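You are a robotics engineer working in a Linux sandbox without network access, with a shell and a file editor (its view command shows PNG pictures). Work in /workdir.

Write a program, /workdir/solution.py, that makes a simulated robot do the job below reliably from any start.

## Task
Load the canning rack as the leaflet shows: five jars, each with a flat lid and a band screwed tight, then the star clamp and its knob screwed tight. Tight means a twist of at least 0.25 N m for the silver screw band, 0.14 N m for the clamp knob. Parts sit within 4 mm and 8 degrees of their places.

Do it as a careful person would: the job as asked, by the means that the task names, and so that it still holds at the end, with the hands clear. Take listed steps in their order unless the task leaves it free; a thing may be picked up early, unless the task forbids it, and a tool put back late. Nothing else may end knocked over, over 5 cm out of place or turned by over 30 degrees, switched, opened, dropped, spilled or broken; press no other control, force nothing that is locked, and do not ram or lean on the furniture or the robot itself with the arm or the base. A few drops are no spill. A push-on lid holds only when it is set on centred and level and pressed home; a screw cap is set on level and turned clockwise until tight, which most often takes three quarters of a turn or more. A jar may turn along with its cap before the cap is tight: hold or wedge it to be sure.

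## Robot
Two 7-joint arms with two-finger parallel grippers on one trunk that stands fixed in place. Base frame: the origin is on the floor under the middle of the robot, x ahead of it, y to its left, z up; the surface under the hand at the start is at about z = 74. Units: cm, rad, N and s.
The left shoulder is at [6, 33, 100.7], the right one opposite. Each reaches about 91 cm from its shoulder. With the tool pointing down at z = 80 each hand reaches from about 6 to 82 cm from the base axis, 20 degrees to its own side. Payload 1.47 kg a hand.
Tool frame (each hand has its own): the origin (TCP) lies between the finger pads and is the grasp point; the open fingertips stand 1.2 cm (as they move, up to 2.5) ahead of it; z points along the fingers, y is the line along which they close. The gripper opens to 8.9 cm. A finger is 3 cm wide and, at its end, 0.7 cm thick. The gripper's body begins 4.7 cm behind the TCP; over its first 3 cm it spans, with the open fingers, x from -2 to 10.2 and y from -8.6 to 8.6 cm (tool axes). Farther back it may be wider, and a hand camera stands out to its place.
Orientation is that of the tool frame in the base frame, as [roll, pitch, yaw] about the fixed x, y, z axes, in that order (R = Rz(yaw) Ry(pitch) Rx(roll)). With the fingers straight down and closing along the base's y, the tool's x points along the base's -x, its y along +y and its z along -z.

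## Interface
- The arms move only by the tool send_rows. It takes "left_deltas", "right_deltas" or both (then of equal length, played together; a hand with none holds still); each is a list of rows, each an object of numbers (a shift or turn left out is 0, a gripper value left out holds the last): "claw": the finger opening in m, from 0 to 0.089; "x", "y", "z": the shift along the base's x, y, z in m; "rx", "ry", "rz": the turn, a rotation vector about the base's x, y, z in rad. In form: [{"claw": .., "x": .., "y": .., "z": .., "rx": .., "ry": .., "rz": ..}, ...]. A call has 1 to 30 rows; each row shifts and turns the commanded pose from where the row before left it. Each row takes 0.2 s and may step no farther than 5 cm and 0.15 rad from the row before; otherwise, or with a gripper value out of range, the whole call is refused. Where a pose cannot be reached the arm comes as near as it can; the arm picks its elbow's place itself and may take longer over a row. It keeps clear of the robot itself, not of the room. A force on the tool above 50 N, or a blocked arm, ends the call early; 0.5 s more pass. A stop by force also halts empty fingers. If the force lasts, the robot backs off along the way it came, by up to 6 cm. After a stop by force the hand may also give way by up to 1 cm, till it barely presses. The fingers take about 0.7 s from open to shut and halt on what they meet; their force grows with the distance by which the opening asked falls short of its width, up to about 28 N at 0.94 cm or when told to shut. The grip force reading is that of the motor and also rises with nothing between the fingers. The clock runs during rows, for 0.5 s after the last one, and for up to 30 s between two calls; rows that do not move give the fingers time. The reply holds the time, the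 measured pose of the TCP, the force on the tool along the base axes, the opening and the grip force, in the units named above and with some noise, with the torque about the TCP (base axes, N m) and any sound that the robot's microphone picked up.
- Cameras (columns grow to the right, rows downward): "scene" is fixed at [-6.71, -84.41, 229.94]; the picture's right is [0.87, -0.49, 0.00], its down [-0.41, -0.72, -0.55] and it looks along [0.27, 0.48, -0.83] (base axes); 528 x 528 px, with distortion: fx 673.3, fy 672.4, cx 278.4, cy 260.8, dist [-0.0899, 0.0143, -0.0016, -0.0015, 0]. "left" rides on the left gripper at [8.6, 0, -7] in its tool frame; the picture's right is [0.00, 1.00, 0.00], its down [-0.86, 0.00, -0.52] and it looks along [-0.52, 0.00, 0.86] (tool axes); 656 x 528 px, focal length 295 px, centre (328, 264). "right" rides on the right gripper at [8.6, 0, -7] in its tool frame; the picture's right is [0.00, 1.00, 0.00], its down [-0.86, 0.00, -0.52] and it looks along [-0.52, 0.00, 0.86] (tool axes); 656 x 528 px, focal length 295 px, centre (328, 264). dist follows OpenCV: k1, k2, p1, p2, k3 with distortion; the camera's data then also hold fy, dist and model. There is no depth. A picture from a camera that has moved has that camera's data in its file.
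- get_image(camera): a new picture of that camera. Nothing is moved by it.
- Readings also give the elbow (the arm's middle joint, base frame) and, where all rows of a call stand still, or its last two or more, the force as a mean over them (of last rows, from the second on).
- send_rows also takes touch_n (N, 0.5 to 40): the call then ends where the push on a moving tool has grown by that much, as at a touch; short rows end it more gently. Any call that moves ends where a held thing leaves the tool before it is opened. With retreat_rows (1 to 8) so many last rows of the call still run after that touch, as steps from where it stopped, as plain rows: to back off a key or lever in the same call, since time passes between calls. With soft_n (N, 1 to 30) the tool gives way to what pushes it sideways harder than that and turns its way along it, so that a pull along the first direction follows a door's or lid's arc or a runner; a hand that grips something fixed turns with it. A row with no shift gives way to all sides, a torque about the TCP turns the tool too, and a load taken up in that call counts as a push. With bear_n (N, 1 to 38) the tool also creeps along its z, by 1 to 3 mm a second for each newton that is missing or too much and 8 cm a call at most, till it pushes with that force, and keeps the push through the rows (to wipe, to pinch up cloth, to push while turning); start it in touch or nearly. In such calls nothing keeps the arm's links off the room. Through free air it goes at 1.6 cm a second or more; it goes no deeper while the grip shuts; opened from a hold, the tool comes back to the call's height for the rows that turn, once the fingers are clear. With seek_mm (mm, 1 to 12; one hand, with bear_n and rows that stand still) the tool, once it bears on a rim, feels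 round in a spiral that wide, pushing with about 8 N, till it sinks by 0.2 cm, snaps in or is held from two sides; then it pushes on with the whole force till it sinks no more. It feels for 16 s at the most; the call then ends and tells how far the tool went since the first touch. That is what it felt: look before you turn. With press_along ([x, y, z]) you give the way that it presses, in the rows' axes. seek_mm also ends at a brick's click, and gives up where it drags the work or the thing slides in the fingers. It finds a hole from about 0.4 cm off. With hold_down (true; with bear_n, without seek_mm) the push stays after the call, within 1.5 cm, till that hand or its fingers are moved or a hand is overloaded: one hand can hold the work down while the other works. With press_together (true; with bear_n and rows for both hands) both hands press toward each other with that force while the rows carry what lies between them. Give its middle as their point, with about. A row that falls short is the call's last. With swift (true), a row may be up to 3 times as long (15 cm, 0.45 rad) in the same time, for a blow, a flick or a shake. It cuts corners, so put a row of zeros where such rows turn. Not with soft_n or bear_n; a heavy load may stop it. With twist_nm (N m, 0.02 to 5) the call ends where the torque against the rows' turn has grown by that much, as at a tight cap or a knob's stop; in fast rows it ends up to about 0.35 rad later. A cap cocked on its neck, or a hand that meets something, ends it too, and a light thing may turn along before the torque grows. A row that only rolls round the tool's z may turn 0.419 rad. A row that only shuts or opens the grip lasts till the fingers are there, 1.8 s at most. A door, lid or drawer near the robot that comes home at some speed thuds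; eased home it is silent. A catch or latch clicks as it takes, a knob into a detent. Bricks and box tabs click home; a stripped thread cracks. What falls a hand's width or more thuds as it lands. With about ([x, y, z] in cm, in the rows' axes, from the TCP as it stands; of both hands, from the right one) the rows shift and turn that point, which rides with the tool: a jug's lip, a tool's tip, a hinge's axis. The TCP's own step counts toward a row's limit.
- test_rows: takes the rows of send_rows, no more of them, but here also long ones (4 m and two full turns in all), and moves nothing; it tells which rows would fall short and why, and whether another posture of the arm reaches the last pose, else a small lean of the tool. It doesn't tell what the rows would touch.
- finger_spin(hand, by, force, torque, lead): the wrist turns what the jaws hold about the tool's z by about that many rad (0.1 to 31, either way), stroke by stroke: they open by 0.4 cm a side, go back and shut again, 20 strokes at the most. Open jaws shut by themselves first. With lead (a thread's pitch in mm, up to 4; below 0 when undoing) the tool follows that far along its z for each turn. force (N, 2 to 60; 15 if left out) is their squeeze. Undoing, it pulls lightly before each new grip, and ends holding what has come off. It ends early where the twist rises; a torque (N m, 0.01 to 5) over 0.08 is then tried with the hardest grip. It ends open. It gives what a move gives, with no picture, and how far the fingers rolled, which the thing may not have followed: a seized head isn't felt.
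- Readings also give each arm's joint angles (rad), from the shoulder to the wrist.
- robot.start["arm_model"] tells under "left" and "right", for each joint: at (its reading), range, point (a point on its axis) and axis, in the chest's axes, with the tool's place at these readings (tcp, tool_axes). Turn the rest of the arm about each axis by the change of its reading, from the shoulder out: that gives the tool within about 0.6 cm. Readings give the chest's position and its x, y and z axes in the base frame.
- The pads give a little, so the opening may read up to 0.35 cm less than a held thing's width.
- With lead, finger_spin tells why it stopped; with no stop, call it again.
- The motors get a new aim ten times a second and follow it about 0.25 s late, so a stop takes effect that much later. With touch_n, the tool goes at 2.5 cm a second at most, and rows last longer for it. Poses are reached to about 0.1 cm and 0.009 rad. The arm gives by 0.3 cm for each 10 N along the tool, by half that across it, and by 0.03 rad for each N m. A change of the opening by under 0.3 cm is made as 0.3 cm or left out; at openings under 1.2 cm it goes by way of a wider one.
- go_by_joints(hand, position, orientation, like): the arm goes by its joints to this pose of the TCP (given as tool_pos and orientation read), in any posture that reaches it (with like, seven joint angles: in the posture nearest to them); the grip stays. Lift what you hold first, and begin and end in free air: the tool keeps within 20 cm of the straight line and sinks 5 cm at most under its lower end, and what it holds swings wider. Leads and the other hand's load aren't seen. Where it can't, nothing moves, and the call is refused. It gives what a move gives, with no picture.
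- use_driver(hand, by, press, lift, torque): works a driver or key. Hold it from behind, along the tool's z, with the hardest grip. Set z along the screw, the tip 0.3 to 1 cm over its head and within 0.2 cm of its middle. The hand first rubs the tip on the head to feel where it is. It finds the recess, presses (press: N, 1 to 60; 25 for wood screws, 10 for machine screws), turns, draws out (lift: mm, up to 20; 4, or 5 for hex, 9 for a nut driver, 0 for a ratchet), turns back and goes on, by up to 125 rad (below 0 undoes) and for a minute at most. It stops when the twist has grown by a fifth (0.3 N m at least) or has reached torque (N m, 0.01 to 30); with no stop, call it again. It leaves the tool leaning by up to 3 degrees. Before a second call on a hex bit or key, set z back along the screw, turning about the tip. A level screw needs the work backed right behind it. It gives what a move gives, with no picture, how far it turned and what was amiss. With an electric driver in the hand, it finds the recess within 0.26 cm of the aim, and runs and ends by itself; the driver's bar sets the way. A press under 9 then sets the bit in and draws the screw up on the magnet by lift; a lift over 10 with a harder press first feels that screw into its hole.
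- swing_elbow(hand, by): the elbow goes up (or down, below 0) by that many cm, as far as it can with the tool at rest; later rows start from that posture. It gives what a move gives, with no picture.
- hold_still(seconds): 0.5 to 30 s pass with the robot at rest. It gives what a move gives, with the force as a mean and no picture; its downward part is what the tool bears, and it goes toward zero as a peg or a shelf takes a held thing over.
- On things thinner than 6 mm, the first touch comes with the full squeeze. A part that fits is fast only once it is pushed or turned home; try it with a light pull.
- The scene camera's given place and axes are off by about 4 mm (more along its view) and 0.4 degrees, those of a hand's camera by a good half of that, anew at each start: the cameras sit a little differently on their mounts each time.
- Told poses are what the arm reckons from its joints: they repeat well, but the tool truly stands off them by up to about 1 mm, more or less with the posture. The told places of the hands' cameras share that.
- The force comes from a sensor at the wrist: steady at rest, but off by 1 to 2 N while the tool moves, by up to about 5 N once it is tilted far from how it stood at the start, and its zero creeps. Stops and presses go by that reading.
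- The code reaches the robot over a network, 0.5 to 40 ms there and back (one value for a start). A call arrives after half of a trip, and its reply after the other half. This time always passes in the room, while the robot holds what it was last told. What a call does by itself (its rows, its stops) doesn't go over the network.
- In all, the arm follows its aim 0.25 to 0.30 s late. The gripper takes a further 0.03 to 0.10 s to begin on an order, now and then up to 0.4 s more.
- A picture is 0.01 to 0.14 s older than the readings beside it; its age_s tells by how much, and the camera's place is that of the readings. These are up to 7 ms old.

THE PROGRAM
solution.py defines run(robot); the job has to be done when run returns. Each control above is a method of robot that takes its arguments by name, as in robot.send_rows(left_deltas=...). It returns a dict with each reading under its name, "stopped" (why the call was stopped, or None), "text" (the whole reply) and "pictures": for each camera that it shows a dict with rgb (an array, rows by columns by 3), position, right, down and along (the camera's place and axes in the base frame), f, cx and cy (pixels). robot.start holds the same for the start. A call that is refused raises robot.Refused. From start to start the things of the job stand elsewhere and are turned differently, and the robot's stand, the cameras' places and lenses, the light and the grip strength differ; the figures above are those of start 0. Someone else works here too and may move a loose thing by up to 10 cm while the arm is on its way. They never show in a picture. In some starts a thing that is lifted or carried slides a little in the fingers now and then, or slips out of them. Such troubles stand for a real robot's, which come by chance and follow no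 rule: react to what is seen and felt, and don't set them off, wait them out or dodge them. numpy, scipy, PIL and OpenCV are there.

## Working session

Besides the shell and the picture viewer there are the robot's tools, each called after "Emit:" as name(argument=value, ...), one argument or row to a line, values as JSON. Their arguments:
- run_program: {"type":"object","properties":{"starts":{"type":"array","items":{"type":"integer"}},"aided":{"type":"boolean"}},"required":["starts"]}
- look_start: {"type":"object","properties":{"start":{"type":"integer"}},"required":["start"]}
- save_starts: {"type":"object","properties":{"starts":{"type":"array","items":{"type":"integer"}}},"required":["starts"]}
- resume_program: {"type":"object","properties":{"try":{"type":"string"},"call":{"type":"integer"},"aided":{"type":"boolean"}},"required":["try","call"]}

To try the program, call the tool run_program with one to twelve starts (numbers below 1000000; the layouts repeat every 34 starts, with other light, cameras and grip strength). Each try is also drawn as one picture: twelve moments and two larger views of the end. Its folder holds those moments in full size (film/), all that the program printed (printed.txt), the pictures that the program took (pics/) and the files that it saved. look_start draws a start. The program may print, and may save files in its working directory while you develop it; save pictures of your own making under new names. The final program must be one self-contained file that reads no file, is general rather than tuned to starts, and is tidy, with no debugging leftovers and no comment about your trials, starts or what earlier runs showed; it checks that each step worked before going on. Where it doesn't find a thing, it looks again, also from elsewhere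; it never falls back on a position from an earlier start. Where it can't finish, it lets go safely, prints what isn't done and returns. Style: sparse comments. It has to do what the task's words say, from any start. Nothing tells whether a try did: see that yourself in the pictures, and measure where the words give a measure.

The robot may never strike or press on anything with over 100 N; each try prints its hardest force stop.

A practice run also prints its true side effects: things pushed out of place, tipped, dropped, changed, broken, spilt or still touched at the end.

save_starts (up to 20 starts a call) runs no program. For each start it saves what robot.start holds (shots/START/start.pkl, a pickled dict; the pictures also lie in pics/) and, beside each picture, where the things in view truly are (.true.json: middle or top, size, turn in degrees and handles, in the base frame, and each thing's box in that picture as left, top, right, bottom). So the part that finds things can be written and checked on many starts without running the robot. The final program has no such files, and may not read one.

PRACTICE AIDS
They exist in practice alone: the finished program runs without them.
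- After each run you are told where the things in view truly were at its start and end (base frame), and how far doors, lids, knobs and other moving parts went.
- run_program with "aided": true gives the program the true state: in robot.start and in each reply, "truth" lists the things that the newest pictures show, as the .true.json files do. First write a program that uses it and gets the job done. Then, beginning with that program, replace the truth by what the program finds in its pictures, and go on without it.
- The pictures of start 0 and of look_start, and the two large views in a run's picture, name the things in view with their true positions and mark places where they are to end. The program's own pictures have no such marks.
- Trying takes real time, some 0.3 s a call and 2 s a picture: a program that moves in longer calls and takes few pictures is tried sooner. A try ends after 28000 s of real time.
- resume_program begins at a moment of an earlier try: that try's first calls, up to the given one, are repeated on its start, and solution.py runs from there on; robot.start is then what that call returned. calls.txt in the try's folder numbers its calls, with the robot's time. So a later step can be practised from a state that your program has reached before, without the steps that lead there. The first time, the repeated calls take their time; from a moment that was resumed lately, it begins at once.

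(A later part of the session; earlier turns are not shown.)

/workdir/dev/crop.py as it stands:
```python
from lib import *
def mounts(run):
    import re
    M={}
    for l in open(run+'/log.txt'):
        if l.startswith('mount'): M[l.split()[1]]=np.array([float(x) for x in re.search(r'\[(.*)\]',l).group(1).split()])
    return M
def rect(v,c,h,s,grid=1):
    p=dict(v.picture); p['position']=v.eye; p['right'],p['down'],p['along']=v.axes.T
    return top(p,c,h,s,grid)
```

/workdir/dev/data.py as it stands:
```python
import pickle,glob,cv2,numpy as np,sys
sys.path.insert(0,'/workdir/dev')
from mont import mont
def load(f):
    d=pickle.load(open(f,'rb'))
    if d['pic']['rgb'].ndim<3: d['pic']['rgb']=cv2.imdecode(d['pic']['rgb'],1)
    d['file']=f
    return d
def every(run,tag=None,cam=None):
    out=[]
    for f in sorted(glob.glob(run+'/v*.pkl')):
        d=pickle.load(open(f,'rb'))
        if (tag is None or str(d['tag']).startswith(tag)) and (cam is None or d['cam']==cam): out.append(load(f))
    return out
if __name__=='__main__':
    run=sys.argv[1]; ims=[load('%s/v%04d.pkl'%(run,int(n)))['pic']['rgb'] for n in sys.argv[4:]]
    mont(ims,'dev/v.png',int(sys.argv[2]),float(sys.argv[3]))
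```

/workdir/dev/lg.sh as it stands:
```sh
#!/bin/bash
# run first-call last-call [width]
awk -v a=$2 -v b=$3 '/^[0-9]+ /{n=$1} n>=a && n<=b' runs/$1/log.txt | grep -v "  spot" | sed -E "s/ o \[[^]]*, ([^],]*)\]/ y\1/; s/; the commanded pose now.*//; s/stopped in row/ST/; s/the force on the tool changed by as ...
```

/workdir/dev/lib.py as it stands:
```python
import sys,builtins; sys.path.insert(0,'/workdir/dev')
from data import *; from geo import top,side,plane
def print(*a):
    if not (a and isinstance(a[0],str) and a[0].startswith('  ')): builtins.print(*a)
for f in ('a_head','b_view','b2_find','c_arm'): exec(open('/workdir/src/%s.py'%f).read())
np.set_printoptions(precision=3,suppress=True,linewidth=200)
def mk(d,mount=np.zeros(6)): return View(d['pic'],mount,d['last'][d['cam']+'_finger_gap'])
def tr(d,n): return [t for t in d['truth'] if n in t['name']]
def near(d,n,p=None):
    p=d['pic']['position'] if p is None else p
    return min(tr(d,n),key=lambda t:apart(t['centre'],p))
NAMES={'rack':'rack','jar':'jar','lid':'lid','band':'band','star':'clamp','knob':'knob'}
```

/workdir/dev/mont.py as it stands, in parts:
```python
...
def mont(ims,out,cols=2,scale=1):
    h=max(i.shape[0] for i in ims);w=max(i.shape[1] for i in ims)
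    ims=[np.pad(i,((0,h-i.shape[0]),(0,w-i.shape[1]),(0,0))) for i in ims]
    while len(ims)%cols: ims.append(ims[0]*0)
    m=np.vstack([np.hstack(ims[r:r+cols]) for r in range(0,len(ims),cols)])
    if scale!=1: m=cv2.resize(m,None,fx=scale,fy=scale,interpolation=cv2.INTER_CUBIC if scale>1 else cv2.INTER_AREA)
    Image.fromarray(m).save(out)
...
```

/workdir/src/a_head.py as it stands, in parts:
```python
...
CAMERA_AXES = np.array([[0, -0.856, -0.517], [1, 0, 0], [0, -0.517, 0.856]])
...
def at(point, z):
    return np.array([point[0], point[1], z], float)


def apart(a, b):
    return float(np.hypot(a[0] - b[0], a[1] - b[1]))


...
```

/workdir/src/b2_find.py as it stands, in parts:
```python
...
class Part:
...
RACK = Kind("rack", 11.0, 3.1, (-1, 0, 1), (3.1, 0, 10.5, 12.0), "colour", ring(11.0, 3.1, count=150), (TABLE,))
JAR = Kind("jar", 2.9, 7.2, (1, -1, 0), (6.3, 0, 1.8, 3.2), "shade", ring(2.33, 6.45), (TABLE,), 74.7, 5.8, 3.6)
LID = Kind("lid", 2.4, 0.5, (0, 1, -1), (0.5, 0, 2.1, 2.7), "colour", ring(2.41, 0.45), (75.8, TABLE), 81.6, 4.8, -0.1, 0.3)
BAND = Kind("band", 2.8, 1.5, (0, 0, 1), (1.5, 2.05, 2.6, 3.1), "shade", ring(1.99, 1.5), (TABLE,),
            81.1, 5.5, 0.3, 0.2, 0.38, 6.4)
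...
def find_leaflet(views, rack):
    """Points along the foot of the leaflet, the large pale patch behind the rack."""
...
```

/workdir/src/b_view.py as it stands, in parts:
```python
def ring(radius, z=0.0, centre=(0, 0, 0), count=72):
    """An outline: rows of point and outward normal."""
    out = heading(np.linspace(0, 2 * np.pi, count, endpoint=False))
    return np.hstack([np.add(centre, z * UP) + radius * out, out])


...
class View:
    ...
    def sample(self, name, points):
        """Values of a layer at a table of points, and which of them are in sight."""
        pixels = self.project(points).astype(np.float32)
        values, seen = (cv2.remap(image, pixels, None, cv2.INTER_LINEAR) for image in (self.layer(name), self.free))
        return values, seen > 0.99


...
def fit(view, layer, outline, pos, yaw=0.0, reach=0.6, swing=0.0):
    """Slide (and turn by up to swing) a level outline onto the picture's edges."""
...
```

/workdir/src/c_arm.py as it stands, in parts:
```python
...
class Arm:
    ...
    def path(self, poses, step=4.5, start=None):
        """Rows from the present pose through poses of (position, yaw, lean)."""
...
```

```bash
cd /workdir && for r in 69 72 76; do n=$(grep -B2 "^lower knob" runs/024_start$r/log.txt | grep -E "^[0-9]+ " | tail -1 | cut -d' ' -f1); echo == $r; dev/lg.sh 024_start$r $n $((n+14)) 130 | grep -v held | grep -vE "^[0-9]+ l t[0-9]+ n(3|1) " ; done; grep -h "^stroke" runs/024_start69/log.txt | tail -11
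```

```text
== 69
543 l t876 n15 {'touch_n': 3.0} p [49.22,9.99,87.5] y1.314 F [-1.8,1.2,1.0] Tz 0.01 g 3.37 27.6 ST 15 (left hand): touch
lower knob [-0.05 -0.02 -0.42] [-1.8 1.2 1. ]
545 l t885 n29 {'twist_nm': 0.08} p [49.25,10.06,87.43] y-2.286 F [1.4,2.4,2.0] Tz 0.01 g 3.37 28.3 
stroke [49.25 10.06 87.43] 3.6 [1.4 2.4 2. ] [-0.03 -0.08 0.01] None
548 l t888 n6 {'touch_n': 3.0} p [49.25,10.06,87.43] y-2.283 F [-0.3,0.4,0.1] Tz 0.01 g 3.37 28.0 ST 3 (left hand): touch
 pull True [49.25 10.06 87.43] [-0.3 0.4 0.1]
553 l t899 n30 p [49.23,10.03,87.78] y1.318 F [-0.6,0.7,-0.1] Tz -0.01 g 4.25 0.1 
557 l t909 n29 {'twist_nm': 0.08} p [49.22,10.04,87.7] y-2.286 F [-0.5,-1.0,0.7] Tz 0.0 g 3.37 27.8 
stroke [49.22 10.04 87.7 ] 7.2 [-0.5 -1. 0.7] [ 0. -0.16 0. ] None
== 72
608 l t972 n13 {'touch_n': 3.0} p [51.77,8.39,87.98] y1.307 F [0.2,0.4,0.8] Tz 0.03 g 3.36 27.8 ST 12 (left hand): touch
lower knob [-0.01 -0.07 0.03] [0.2 0.4 0.8]
610 l t980 n29 {'twist_nm': 0.08} p [51.66,8.44,87.73] y-2.29 F [-0.3,-0.2,-0.1] Tz 0.03 g 3.36 28.2 
stroke [51.66 8.44 87.73] 3.6 [-0.3 -0.2 -0.1] [-0.01 -0.05 0.03] None
611 l t982 n6 {'touch_n': 3.0} p [51.65,8.46,88.32] y-2.288 F [-0.1,0.2,0.1] Tz 0.03 g 3.36 28.1 
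 pull False [51.65 8.46 88.32] [-0.1 0.2 0.1]
613 l t989 n30 p [51.78,8.39,87.78] y1.304 F [-0.3,0.0,0.1] Tz 0.03 g 4.24 0.0 
617 l t999 n29 {'twist_nm': 0.08} p [51.76,8.44,87.73] y-2.298 F [-0.2,0.6,3.2] Tz 0.07 g 3.36 27.9 
stroke [51.76 8.44 87.73] 7.2 [-0.2 0.6 3.2] [-0.04 0.04 0.07] None
621 l t1010 n30 p [51.72,8.38,87.66] y1.311 F [-0.6,0.1,-0.1] Tz 0.04 g 4.24 0.0 
== 76
623 l t974 n14 {'touch_n': 3.0} p [68.1,7.5,87.84] y1.407 F [-0.9,-0.5,0.1] Tz 0.0 g 3.4 25.0 ST 14 (left hand): touch
lower knob [ 0.06 0.02 -0.01] [-0.9 -0.5 0.1]
625 l t983 n29 {'twist_nm': 0.08} p [68.01,7.51,87.38] y-2.189 F [-1.0,-0.7,-6.1] Tz 0.0 g 3.4 25.0 
stroke [68.01 7.51 87.38] 3.6 [-1. -0.7 -6.1] [ 0.11 -0.1 0. ] None
628 l t987 n6 {'touch_n': 3.0} p [68.01,7.51,87.37] y-2.187 F [-1.9,0.2,-1.3] Tz 0.01 g 3.4 24.8 ST 5 (left hand): touch
 pull True [68.01 7.51 87.37] [-1.9 0.2 -1.3]
633 l t998 n30 p [67.94,7.46,87.81] y1.414 F [-0.7,-0.5,-0.1] Tz 0.0 g 4.28 0.0 
637 l t1008 n29 {'twist_nm': 0.08} p [68.05,7.59,87.69] y-2.187 F [1.6,0.6,2.4] Tz 0.02 g 3.4 25.1 
stroke [68.05 7.59 87.69] 7.2 [1.6 0.6 2.4] [ 0.36 -0.05 0.02] None
stroke [49.25 10.06 87.43] 3.6 [1.4 2.4 2. ] [-0.03 -0.08  0.01] None
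stroke [49.22 10.04 87.7 ] 7.2 [-0.5 -1.   0.7] [ 0.   -0.16  0.  ] None
stroke [49.26 10.07 87.63] 10.79 [2.  1.4 2.9] [ 0.07 -0.16  0.02] None
stroke [49.21 10.05 87.49] 14.4 [0.1 0.  2.8] [-0.05 -0.05  0.02] None
stroke [49.24 10.02 87.39] 18.0 [2.3 1.3 2.3] [0.06 0.04 0.03] None
stroke [49.22 10.05 87.24] 21.6 [-0.6  0.5  2.5] [-0.02 -0.03  0.02] None
stroke [49.28 10.08 87.13] 25.19 [2.1 3.5 2. ] [-0.2  -0.24  0.01] None
stroke [49.21 10.03 86.98] 28.79 [-1.3  0.6  2.2] [-0.05 -0.11  0.  ] None
stroke [49.23 10.07 86.85] 32.39 [2.  1.2 2.3] [ 0.07 -0.21  0.03] None
stroke [49.18 10.02 86.72] 35.99 [ 3.7 -2.9  0. ] [-0.01 -0.02  0.03] None
stroke [49.19 10.02 86.74] 37.32 [-0.3  0.3  0.3] [ 0.   -0.06 -0.06] stopped in row 12 (left hand): the torque grew by the amount asked; the commanded pose is now the measured one
```

```bash
cd /workdir && python - <<'E'
import sys; sys.path.insert(0,'dev')
from lib import *
from crop import *
ims=[]
for R,ns in (('80',(566,568)),('69',None)):
    ds=every('runs/024_start'+R,'above knob')+every('runs/024_start'+R,'confirm knob')[:1]+every('runs/024_start'+R,'confirm star')[:1]
    for d in ds: ims.append(d['pic']['rgb'][100:420,150:500])
mont(ims,'dev/v.png',3,1.4)
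E
```

```text
(no output)
```

View /workdir/dev/v.png

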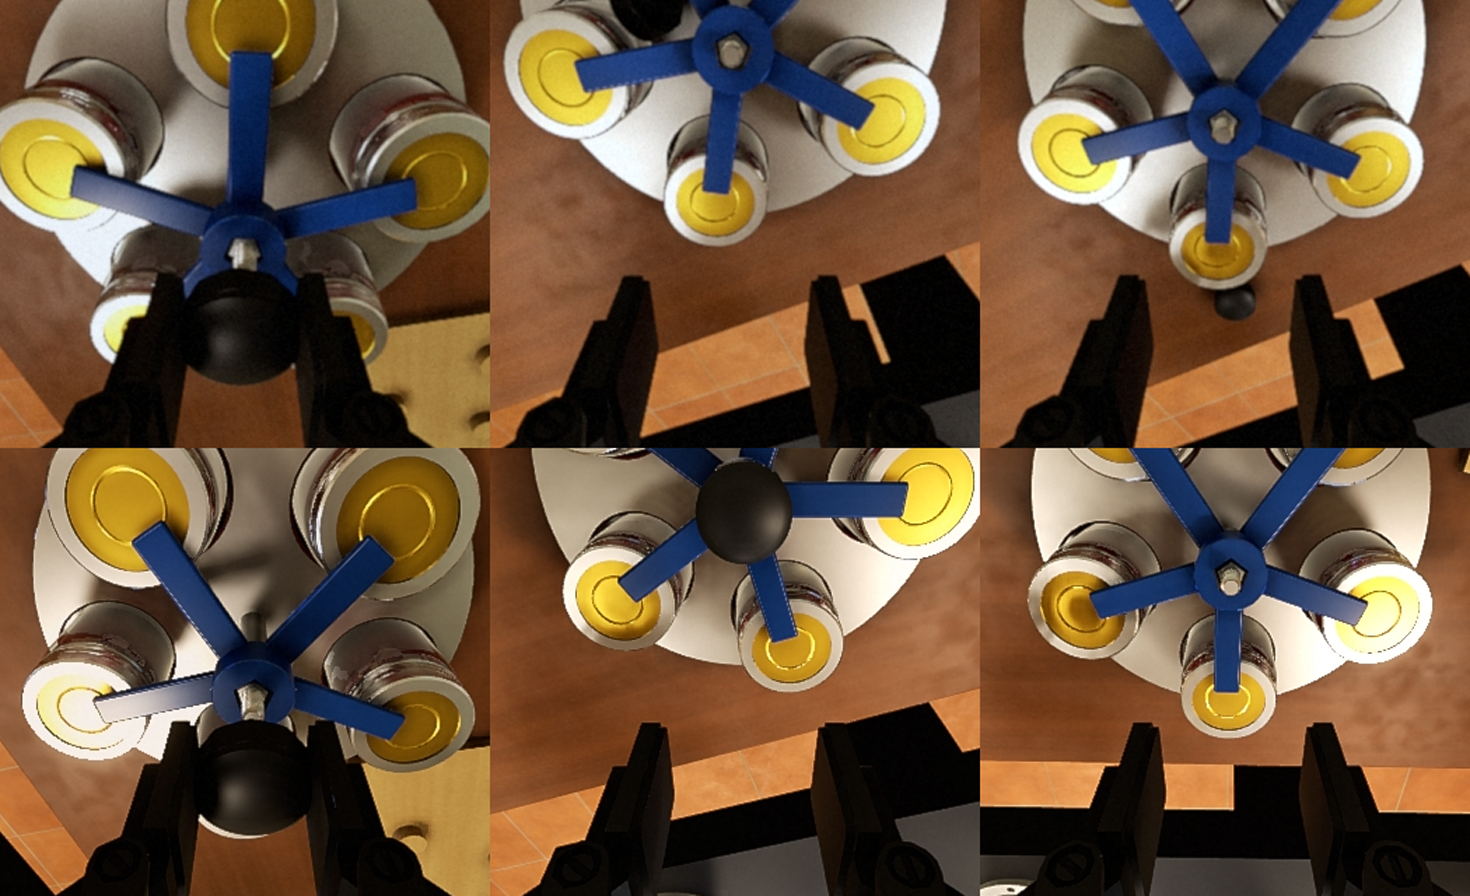

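```bash
cd /workdir && cat dev/surv.py; for r in 82 74; do grep -E "loose|Trouble|==|Not in" runs/024_start$r/log.txt | tail -n +8 | cut -c1-330 | head -16; done
```

```text
from lib import *
import time,re
from layouts import truth
ims=[]
for R in sys.argv[1:]:
    s=int(re.search(r'start(\d+)',R).group(1))%34
    V=[mk(load(f)) for f in sorted(glob.glob(R+'/v*.pkl'))[:6]]; t0=time.time(); taken=[]; o=[]
    for kind,n in ((RACK,1),(STAR,1),(BAND,5),(LID,5),(JAR,5),(KNOB,1)):
        STAT.clear()
        F=search(V,kind,np.array([58,12,kind.rests[0]]),55,n,taken); taken+=F
        bad=[a[3] for a in STAT if all(apart(a[1],p.pos)>1.6 for p in F)]
        good=[a for a in STAT if a[3]>0.8]
        o.append('%s %d sc%.2f sup%.2f bad%.2f(%d)'%(kind.name,len(F),min([a[2] for a in good] or [0]),min([a[3] for a in good] or [0]),max(bad or [0]),len(bad)))
    L=find_leaflet(V,taken[0])
    print(R[5:],' | '.join(o),'%.1fs'%(time.time()-t0))
    g=floor_grid(np.array([58,12,74.]),62)[::-1,::-1]; tot=0;w=1e-6
    for v in V:
        c,seen=v.sample('colour',g); t=(seen*np.maximum(steepness(v,g)-.4,0)**6)[...,None]; tot=tot+t*c**2; w=w+t
    im=np.ascontiguousarray(np.clip(tot/w,0,255).astype('u1')); px=lambda p:(int((74-p[1])*4),int((120-p[0])*4))
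    for p in taken: cv2.circle(im,px(p.pos),int(p.kind.radius*4)+2,{'jar':(0,255,0),'knob':(0,255,255)}.get(p.kind.name,(255,0,255)),1)
    for p in L: cv2.circle(im,px(p),1,(255,0,0),-1)
    ims.append(im[80:400])
mont(ims,'dev/v.png',3,1)
== load_lid 1
Trouble: the left arm did not arrive (stopped in row 12 (left hand): the held thing left the tool; the commanded pose is now the measured one)
== load_lid 1
  loose [('star', 68.4, 40.0, 76.2), ('band', 41.3, -11.2, 74.0), ('band', 49.9, -13.0, 74.0), ('band', 47.3, -23.7, 74.0), ('band', 41.6, 0.5, 74.0), ('band', 40.3, -35.7, 74.0), ('lid', 75.0, -25.1, 75.8), ('lid', 71.7, -17.6, 75.8), ('lid', 66.2, -24.5, 75.8), ('knob', 42.5, 16.3, 74.0)]
  loose [('star', 68.4, 40.0, 76.2), ('band', 41.3, -11.2, 74.0), ('band', 49.9, -13.0, 74.0), ('band', 47.3, -23.7, 74.0), ('band', 41.6, 0.5, 74.0), ('band', 40.3, -35.7, 74.0), ('lid', 75.0, -25.1, 75.8), ('lid', 71.7, -17.6, 75.8), ('lid', 66.2, -24.5, 75.8), ('knob', 42.5, 16.3, 74.0)]
Not in sight: lid
Trouble: the lid is out of reach
== load_lid 1
Trouble: the lid is out of reach
== load_lid 1
Trouble: the lid is out of reach
== load_lid 1
Trouble: the lid is out of reach
== load_lid 1
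Trouble: the lid is out of reach
== load_lid 4
== load_lid 1
Trouble: the lid is not on its jar
== load_lid 1
  loose [('star', 68.2, 48.3, 76.2), ('band', 43.1, -4.0, 74.0), ('band', 79.1, -21.4, 74.0), ('band', 55.4, -31.3, 74.0), ('band', 41.2, -20.2, 74.0), ('band', 40.1, 13.0, 74.0), ('lid', 68.5, -21.2, 75.8), ('lid', 68.3, -13.0, 75.8), ('knob', 68.1, 31.1, 74.0)]
  loose [('star', 68.2, 48.3, 76.2), ('band', 43.1, -4.0, 74.0), ('band', 79.1, -21.4, 74.0), ('band', 55.4, -31.4, 74.0), ('band', 41.2, -20.2, 74.0), ('band', 40.1, 13.0, 74.0), ('lid', 68.5, -21.2, 75.8), ('lid', 68.2, -13.0, 75.8), ('knob', 68.1, 31.3, 74.0)]
Not in sight: lid
== load_lid 3
== load_lid 2
  loose [('star', 68.1, 48.3, 76.2), ('band', 43.0, -3.9, 74.0), ('band', 79.1, -21.4, 74.0), ('band', 55.5, -31.3, 74.0), ('band', 40.0, 13.0, 74.0), ('band', 41.2, -20.2, 74.0), ('knob', 68.1, 31.1, 74.0)]
  loose [('star', 68.1, 48.3, 76.2), ('band', 43.1, -4.0, 74.0), ('band', 79.1, -21.4, 74.0), ('band', 55.4, -31.4, 74.0), ('band', 40.0, 13.0, 74.0), ('band', 41.2, -20.2, 74.0), ('lid', 95.2, 15.8, 75.8), ('knob', 68.1, 31.3, 74.0)]
Trouble: the lid is out of reach
== load_lid 2
Trouble: the lid is out of reach
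== load_lid 2
Trouble: the lid is out of reach
```

```bash
cd /workdir && cat > dev/t.py <<'E'
from lib import *
from crop import *
import re
rows=[]
for R in sorted(glob.glob('runs/024_start*')):
    M=mounts(R); low=[l for l in open(R+'/log.txt') if l.startswith('lower lid')]
    out=[]
    for d in every(R,'confirm lid'):
        v=mk(d,M[d['cam']])
        c=v.eye; 
        jars=tr(d,'jar'); 
        ray=v.axes@CAMERA_AXES.T@[-np.sin(.17),0,np.cos(.17)]
        hit=v.eye+ray*(82.1-v.eye[2])/ray[2]
        lid=near(d,'lid',hit); jar=near(d,'jar',hit)
        pos=at(jar['centre'],81.6)
        r=[]
        for layer in ('colour',(0,1,-1),(-1,2,-1),'shade'):
            lay=layer
            f=fit(v,lay,LID.outline*([1,1,1,-1,-1,-1] if layer=='shade' and 0 else 1),pos+[.1,-.1,0]); r+= [f.support,apart(f.pos,lid['centre'])]
        pts=pos+ring(1,0.5)[None,:,:3]*np.array([[.5,.5,1],[1,1,1],[1.7,1.7,1]])[:,None]
        val,seen=v.sample((0,1,-1),pts); val2,_=v.sample((1,-1,0),pts)
        rows.append(r+[np.median(val),np.median(val2),apart(lid['centre'],jar['centre']),lid['tilt'],lid['centre'][2]])
rows=np.array(rows); print(len(rows)); print(np.percentile(rows,[0,5,25,50,75,95,100],axis=0).round(2))
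print(rows[rows[:,11]>1].round(2))
rows=[]
for R in sorted(glob.glob('runs/024_start*')):
    M=mounts(R)
    for d in every(R,'confirm jar'):
        v=mk(d,M[d['cam']]); ray=v.axes@CAMERA_AXES.T@[-np.sin(.17),0,np.cos(.17)]
        hit=v.eye+ray*(82.1-v.eye[2])/ray[2]; jar=near(d,'jar',hit); pos=at(jar['centre'],81.6)
        pts=pos+ring(1,0.5)[None,:,:3]*np.array([[.5,.5,1],[1,1,1],[1.7,1.7,1]])[:,None]
        val,seen=v.sample((0,1,-1),pts); val2,_=v.sample((1,-1,0),pts)
        f=fit(v,JAR.layer,JAR.outline,at(pos,74.7)+[.1,.1,0]); rk=near(d,'rack')
        rows.append([np.median(val),np.median(val2),f.support,apart(f.pos,jar['centre']),apart(jar['centre'],rk['centre']),jar['tilt']])
print(np.percentile(rows,[0,5,25,50,75,95,100],axis=0).round(2))
E
python dev/t.py; grep -h "^lower lid" runs/024_start*/log.txt | tr -d '[]' | awk '{printf "%s ",$5}'
```

```text
57
[[ 0.39  0.03  0.6   0.01  0.44  0.01  0.49  0.01  1.46  0.24  0.    0.   81.8 ]
 [ 0.51  0.04  0.64  0.03  0.65  0.02  0.54  0.02  1.49  0.25  0.    0.   81.8 ]
 [ 0.65  0.06  0.69  0.05  0.71  0.06  0.64  0.06  1.59  0.28  0.    0.   81.8 ]
 [ 0.75  0.1   0.76  0.09  0.79  0.08  0.71  0.09  1.77  0.34  0.1   0.   81.8 ]
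 [ 0.82  0.14  0.85  0.12  0.88  0.13  0.78  0.18  1.88  0.37  0.1   0.   81.8 ]
 [ 0.86  0.21  0.93  0.2   0.94  0.2   0.85  0.33  2.1   0.39  0.1   0.   81.8 ]
 [ 0.93  0.23  0.97  0.27  0.97  0.26  0.92  0.43  2.11  0.42  0.14  0.   81.8 ]]
[]
[[-0.01  2.24  0.6   0.01  7.28  0.  ]
 [ 0.02  2.33  0.65  0.02  7.37  0.  ]
 [ 0.08  2.46  0.79  0.03  7.43  0.  ]
 [ 0.12  2.51  0.88  0.06  7.5   0.  ]
 [ 0.16  2.58  0.95  0.09  7.57  0.  ]
 [ 0.2   2.66  0.99  0.3   7.63  0.  ]
 [ 0.22  2.71  1.    0.42  7.64  0.  ]]
0.47 0.27 0.4 0.34 0.46 0.35 0.36 0.37 0.36 0.32 0.44 0.49 0.46 0.53 0.39 0.42 0.2 0.04 0.19 0.17 0.19 0.38 0.26 0.27 0.32 -0.06 0.09 0.42 0.41 0.3 0.4 0.26 0.47 
```

```bash
cd /workdir && cat > dev/t.py <<'E'
from lib import *
from crop import *
R='runs/024_start82'
S=every(R,'survey'); print([d['file'][-8:-4] for d in S])
rack=Part(RACK,np.array([61.2,10.9,74]))
for V in (S[:6],S[6:12],S[6:18]):
    L=find_leaflet([mk(d) for d in V],rack); print(len(L),L[::4,:2].round(0).tolist())
# layers for loose lids
rows=[]
for R in sorted(glob.glob('runs/024_start*')):
    M=mounts(R)
    for d in every(R,'inspect lid')+every(R,'hover lid'):
        v=mk(d,M[d['cam']]); ray=v.axes@CAMERA_AXES.T@[-np.sin(.17),0,np.cos(.17)]
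        hit=v.eye+ray*(76-v.eye[2])/ray[2] if 'insp' in d['tag'] else d['last'][d['cam']+'_tool_pos']
        lid=near(d,'lid',hit); pos=at(lid['centre'],75.8 if lid['centre'][2]>75 else 74); r=['insp' in d['tag']]
        for layer in ('colour',(0,1,-1)):
            f=fit(v,layer,LID.outline,pos+[.1,-.1,0]); r+= [f.support,apart(f.pos,lid['centre']),f.growth]
        rows.append(r)
rows=np.array(rows,float)
for k in (1,0): print(np.percentile(rows[rows[:,0]==k],[0,5,25,50,75,95,100],axis=0).round(2))
E
python dev/t.py
```

```text
['0006', '0008', '0010', '0012', '0015', '0017', '0176', '0178', '0180', '0182', '0185', '0187', '0190', '0192', '0194', '0197', '0199', '0201']
42 [[82.0, -9.0], [82.0, -5.0], [82.0, -1.0], [82.0, 3.0], [82.0, 7.0], [83.0, 11.0], [83.0, 15.0], [83.0, 19.0], [83.0, 23.0], [83.0, 27.0], [83.0, 31.0]]
72 [[66.0, -33.0], [66.0, -29.0], [69.0, -25.0], [66.0, -21.0], [66.0, -17.0], [66.0, -13.0], [66.0, -9.0], [69.0, -5.0], [82.0, -1.0], [82.0, 3.0], [82.0, 7.0], [83.0, 11.0], [83.0, 15.0], [83.0, 19.0], [83.0, 23.0], [83.0, 27.0], [83.0, 31.0], [88.0, 35.0]]
71 [[66.0, -33.0], [66.0, -29.0], [69.0, -25.0], [66.0, -21.0], [66.0, -17.0], [66.0, -13.0], [66.0, -9.0], [69.0, -5.0], [82.0, -1.0], [82.0, 3.0], [82.0, 7.0], [82.0, 11.0], [82.0, 15.0], [83.0, 19.0], [83.0, 23.0], [83.0, 27.0], [83.0, 31.0], [88.0, 35.0]]
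[[ 1.    0.94  0.01 -0.02  0.47  0.01 -0.06]
 [ 1.    0.96  0.03 -0.02  0.64  0.03 -0.05]
 [ 1.    0.99  0.06 -0.01  0.7   0.08 -0.04]
 [ 1.    0.99  0.08 -0.01  0.76  0.1  -0.  ]
 [ 1.    1.    0.1  -0.    0.81  0.15  0.02]
 [ 1.    1.    0.16  0.03  0.96  0.25  0.03]
 [ 1.    1.    0.23  0.04  1.    0.32  0.06]]
[[ 0.    0.62  0.02  0.01  0.24  0.03 -0.02]
 [ 0.    0.71  0.03  0.02  0.32  0.05 -0.02]
 [ 0.    0.83  0.06  0.02  0.4   0.12  0.  ]
 [ 0.    0.9   0.09  0.03  0.5   0.18  0.01]
 [ 0.    0.95  0.13  0.03  0.63  0.22  0.02]
 [ 0.    1.    0.17  0.04  0.84  0.3   0.03]
 [ 0.    1.    0.21  0.05  0.9   0.33  0.03]]
```

```bash
cd /workdir && cat > dev/t.py <<'E'
from lib import *
from crop import *
for kind,nm in ((LID,'lid'),(BAND,'band'),(JAR,'jar')):
  rows=[]
  for R in sorted(glob.glob('runs/024_start*')):
    M=mounts(R)
    for d in every(R,'gripped '+nm):
        v=mk(d,M[d['cam']]); tcp=d['last'][d['cam']+'_tool_pos']
        t=near(d,nm,tcp)
        if apart(t['centre'],tcp)>2: continue
        pos=at(t['centre'],t['foot_top_z'][0])
        f=fit(v,kind.layer,kind.outline,pos+[.5,-.5,0],0,1.3)
        rows.append([f.support,apart(f.pos,pos),f.growth])
  print(nm,len(rows)); print(np.percentile(rows,[0,5,25,50,75,95,100],axis=0).round(2).T)
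for R in sorted(glob.glob('runs/024_start*')):
    M=mounts(R)
    for d in every(R,'confirm star')+every(R,'confirm knob'):
        v=mk(d,M[d['cam']]); rk=near(d,'rack')
        pts=at(rk['centre'],83.85)+ring(1.15)[None,:,:3]
        print(R[-2:],d['tag'],[round(float(np.median(v.sample(t,pts)[0])),2) for t in ((-1,0,1),(0,0,1),(1,0,0))],np.log(np.median(v.rgb[...,2])).round(2))
E
python dev/t.py; n=$(grep -B8 "not gripped" runs/024_start76/log.txt | grep -E "^[0-9]+ " | head -1 | cut -d' ' -f1); dev/lg.sh 024_start76 $((n-3)) $((n+16)) 130 | grep -v "^[0-9]* r .*n[12] "
```

```text
lid 35
[[ 0.25  0.26  0.31  0.36  0.5   0.67  0.75]
 [ 0.02  0.04  0.06  0.08  0.14  0.21  0.23]
 [-0.    0.    0.02  0.02  0.03  0.04  0.04]]
band 16
[[0.83 0.84 0.9  0.95 1.   1.   1.  ]
 [0.03 0.03 0.04 0.07 0.09 0.11 0.11]
 [0.   0.   0.01 0.02 0.03 0.03 0.04]]
jar 60
[[ 0.26  0.29  0.35  0.39  0.48  0.56  0.65]
 [ 0.11  0.15  0.41  0.47  0.55  0.62  0.65]
 [-0.02 -0.02  0.01  0.02  0.04  0.05  0.06]]
69 confirm star [1.29, 4.65, 3.35] 4.05
69 confirm knob [-0.38, 3.22, 3.58] 3.91
69 confirm knob [-0.34, 3.46, 3.8] 4.05
69 confirm knob [-0.39, 3.14, 3.54] 3.9
72 confirm star [1.34, 4.81, 3.48] 4.17
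72 confirm knob [-0.38, 3.29, 3.69] 4.09
72 confirm knob [-0.48, 2.95, 3.43] 4.02
72 confirm knob [-0.32, 3.61, 3.93] 4.02
76 confirm star [1.41, 4.62, 3.24] 4.06
76 confirm knob [-0.34, 3.43, 3.77] 4.1
76 confirm knob [-0.29, 3.52, 3.82] 4.08
76 confirm knob [-0.3, 3.59, 3.9] 4.03
80 confirm star [1.45, 4.6, 3.15] 3.91
80 confirm knob [1.49, 4.55, 3.07] 3.94
80 confirm knob [1.44, 4.84, 3.39] 4.06
80 confirm knob [1.45, 4.68, 3.23] 3.87
150 l t239 n1 p [35.07,51.89,102.97] y0.576 F [0.0,0.4,-0.4] Tz 0.0 g 6.19 0.0 
151 r t243 n20 p [35.0,-49.95,103.11] y-0.534 F [0.1,-0.2,-0.2] Tz 0.0 g 5.8 0.0 
152 l t247 n15 p [44.01,17.65,90.03] y-0.962 F [-0.1,0.1,-0.6] Tz 0.0 g 6.19 0.0 
153 PIC left inspect lid
 measure lid [48.24 11.79 75.8 ] [ 0.23 -0.17] yaw 0.239 sup 0.69 scale -0.056
 measure lid [48.13 11.91 74. ] [ 0.13 -0.09] yaw 0.239 sup 1.00 scale 0.020
154 l t249 n7 p [48.14,11.97,78.15] y-0.962 F [0.0,0.2,-0.3] Tz 0.0 g 6.19 0.2 
155 PIC left hover lid
 measure lid [48.37 11.7 74. ] [ 0.23 -0.2 ] yaw 0.239 sup 0.38 scale 0.017
156 l t250 n4 {'touch_n': 4.0} p [48.14,11.96,76.62] y-0.968 F [-0.5,0.1,-0.2] Tz 0.01 g 6.19 0.2 
157 l t251 n1 p [48.06,11.93,76.63] y-0.969 F [-0.1,-0.1,0.6] Tz 0.01 g 0.0 20.3 
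Trouble: the lid was not gripped
158 l t252 n1 p [48.06,11.94,76.63] y-0.969 F [-0.4,-0.5,0.8] Tz 0.01 g 0.0 20.3 
159 l t253 n1 p [48.07,11.94,76.63] y-0.969 F [-0.1,0.1,-0.5] Tz 0.01 g 4.0 0.1 
160 l t255 n8 p [48.08,11.99,89.98] y-0.967 F [-0.1,0.1,-0.5] Tz 0.0 g 4.0 0.0 
== load_lid 0
163 l t259 n1 p [48.09,12.0,89.98] y-0.967 F [-0.1,0.0,-0.5] Tz 0.0 g 6.19 0.1 
164 l t260 n5 p [44.17,17.62,89.98] y-0.962 F [0.0,0.2,-0.4] Tz 0.0 g 6.19 0.0 
165 PIC left inspect lid
 measure lid [48.38 11.26 75.8 ] [ 0.22 -0.61] yaw 0.239 sup 0.28 scale -0.010
 measure lid [48.55 11.13 74. ] [ 0.42 -0.77] yaw 0.239 sup 0.28 scale 0.011
Trouble: the lid has been moved
166 l t261 n1 p [44.17,17.6,89.97] y-0.962 F [0.0,0.3,-0.4] Tz 0.0 g 6.19 0.1 
167 l t262 n2 p [44.17,17.61,89.97] y-0.962 F [0.1,0.3,-0.4] Tz 0.0 g 6.19 0.1 
== load_lid 0
```

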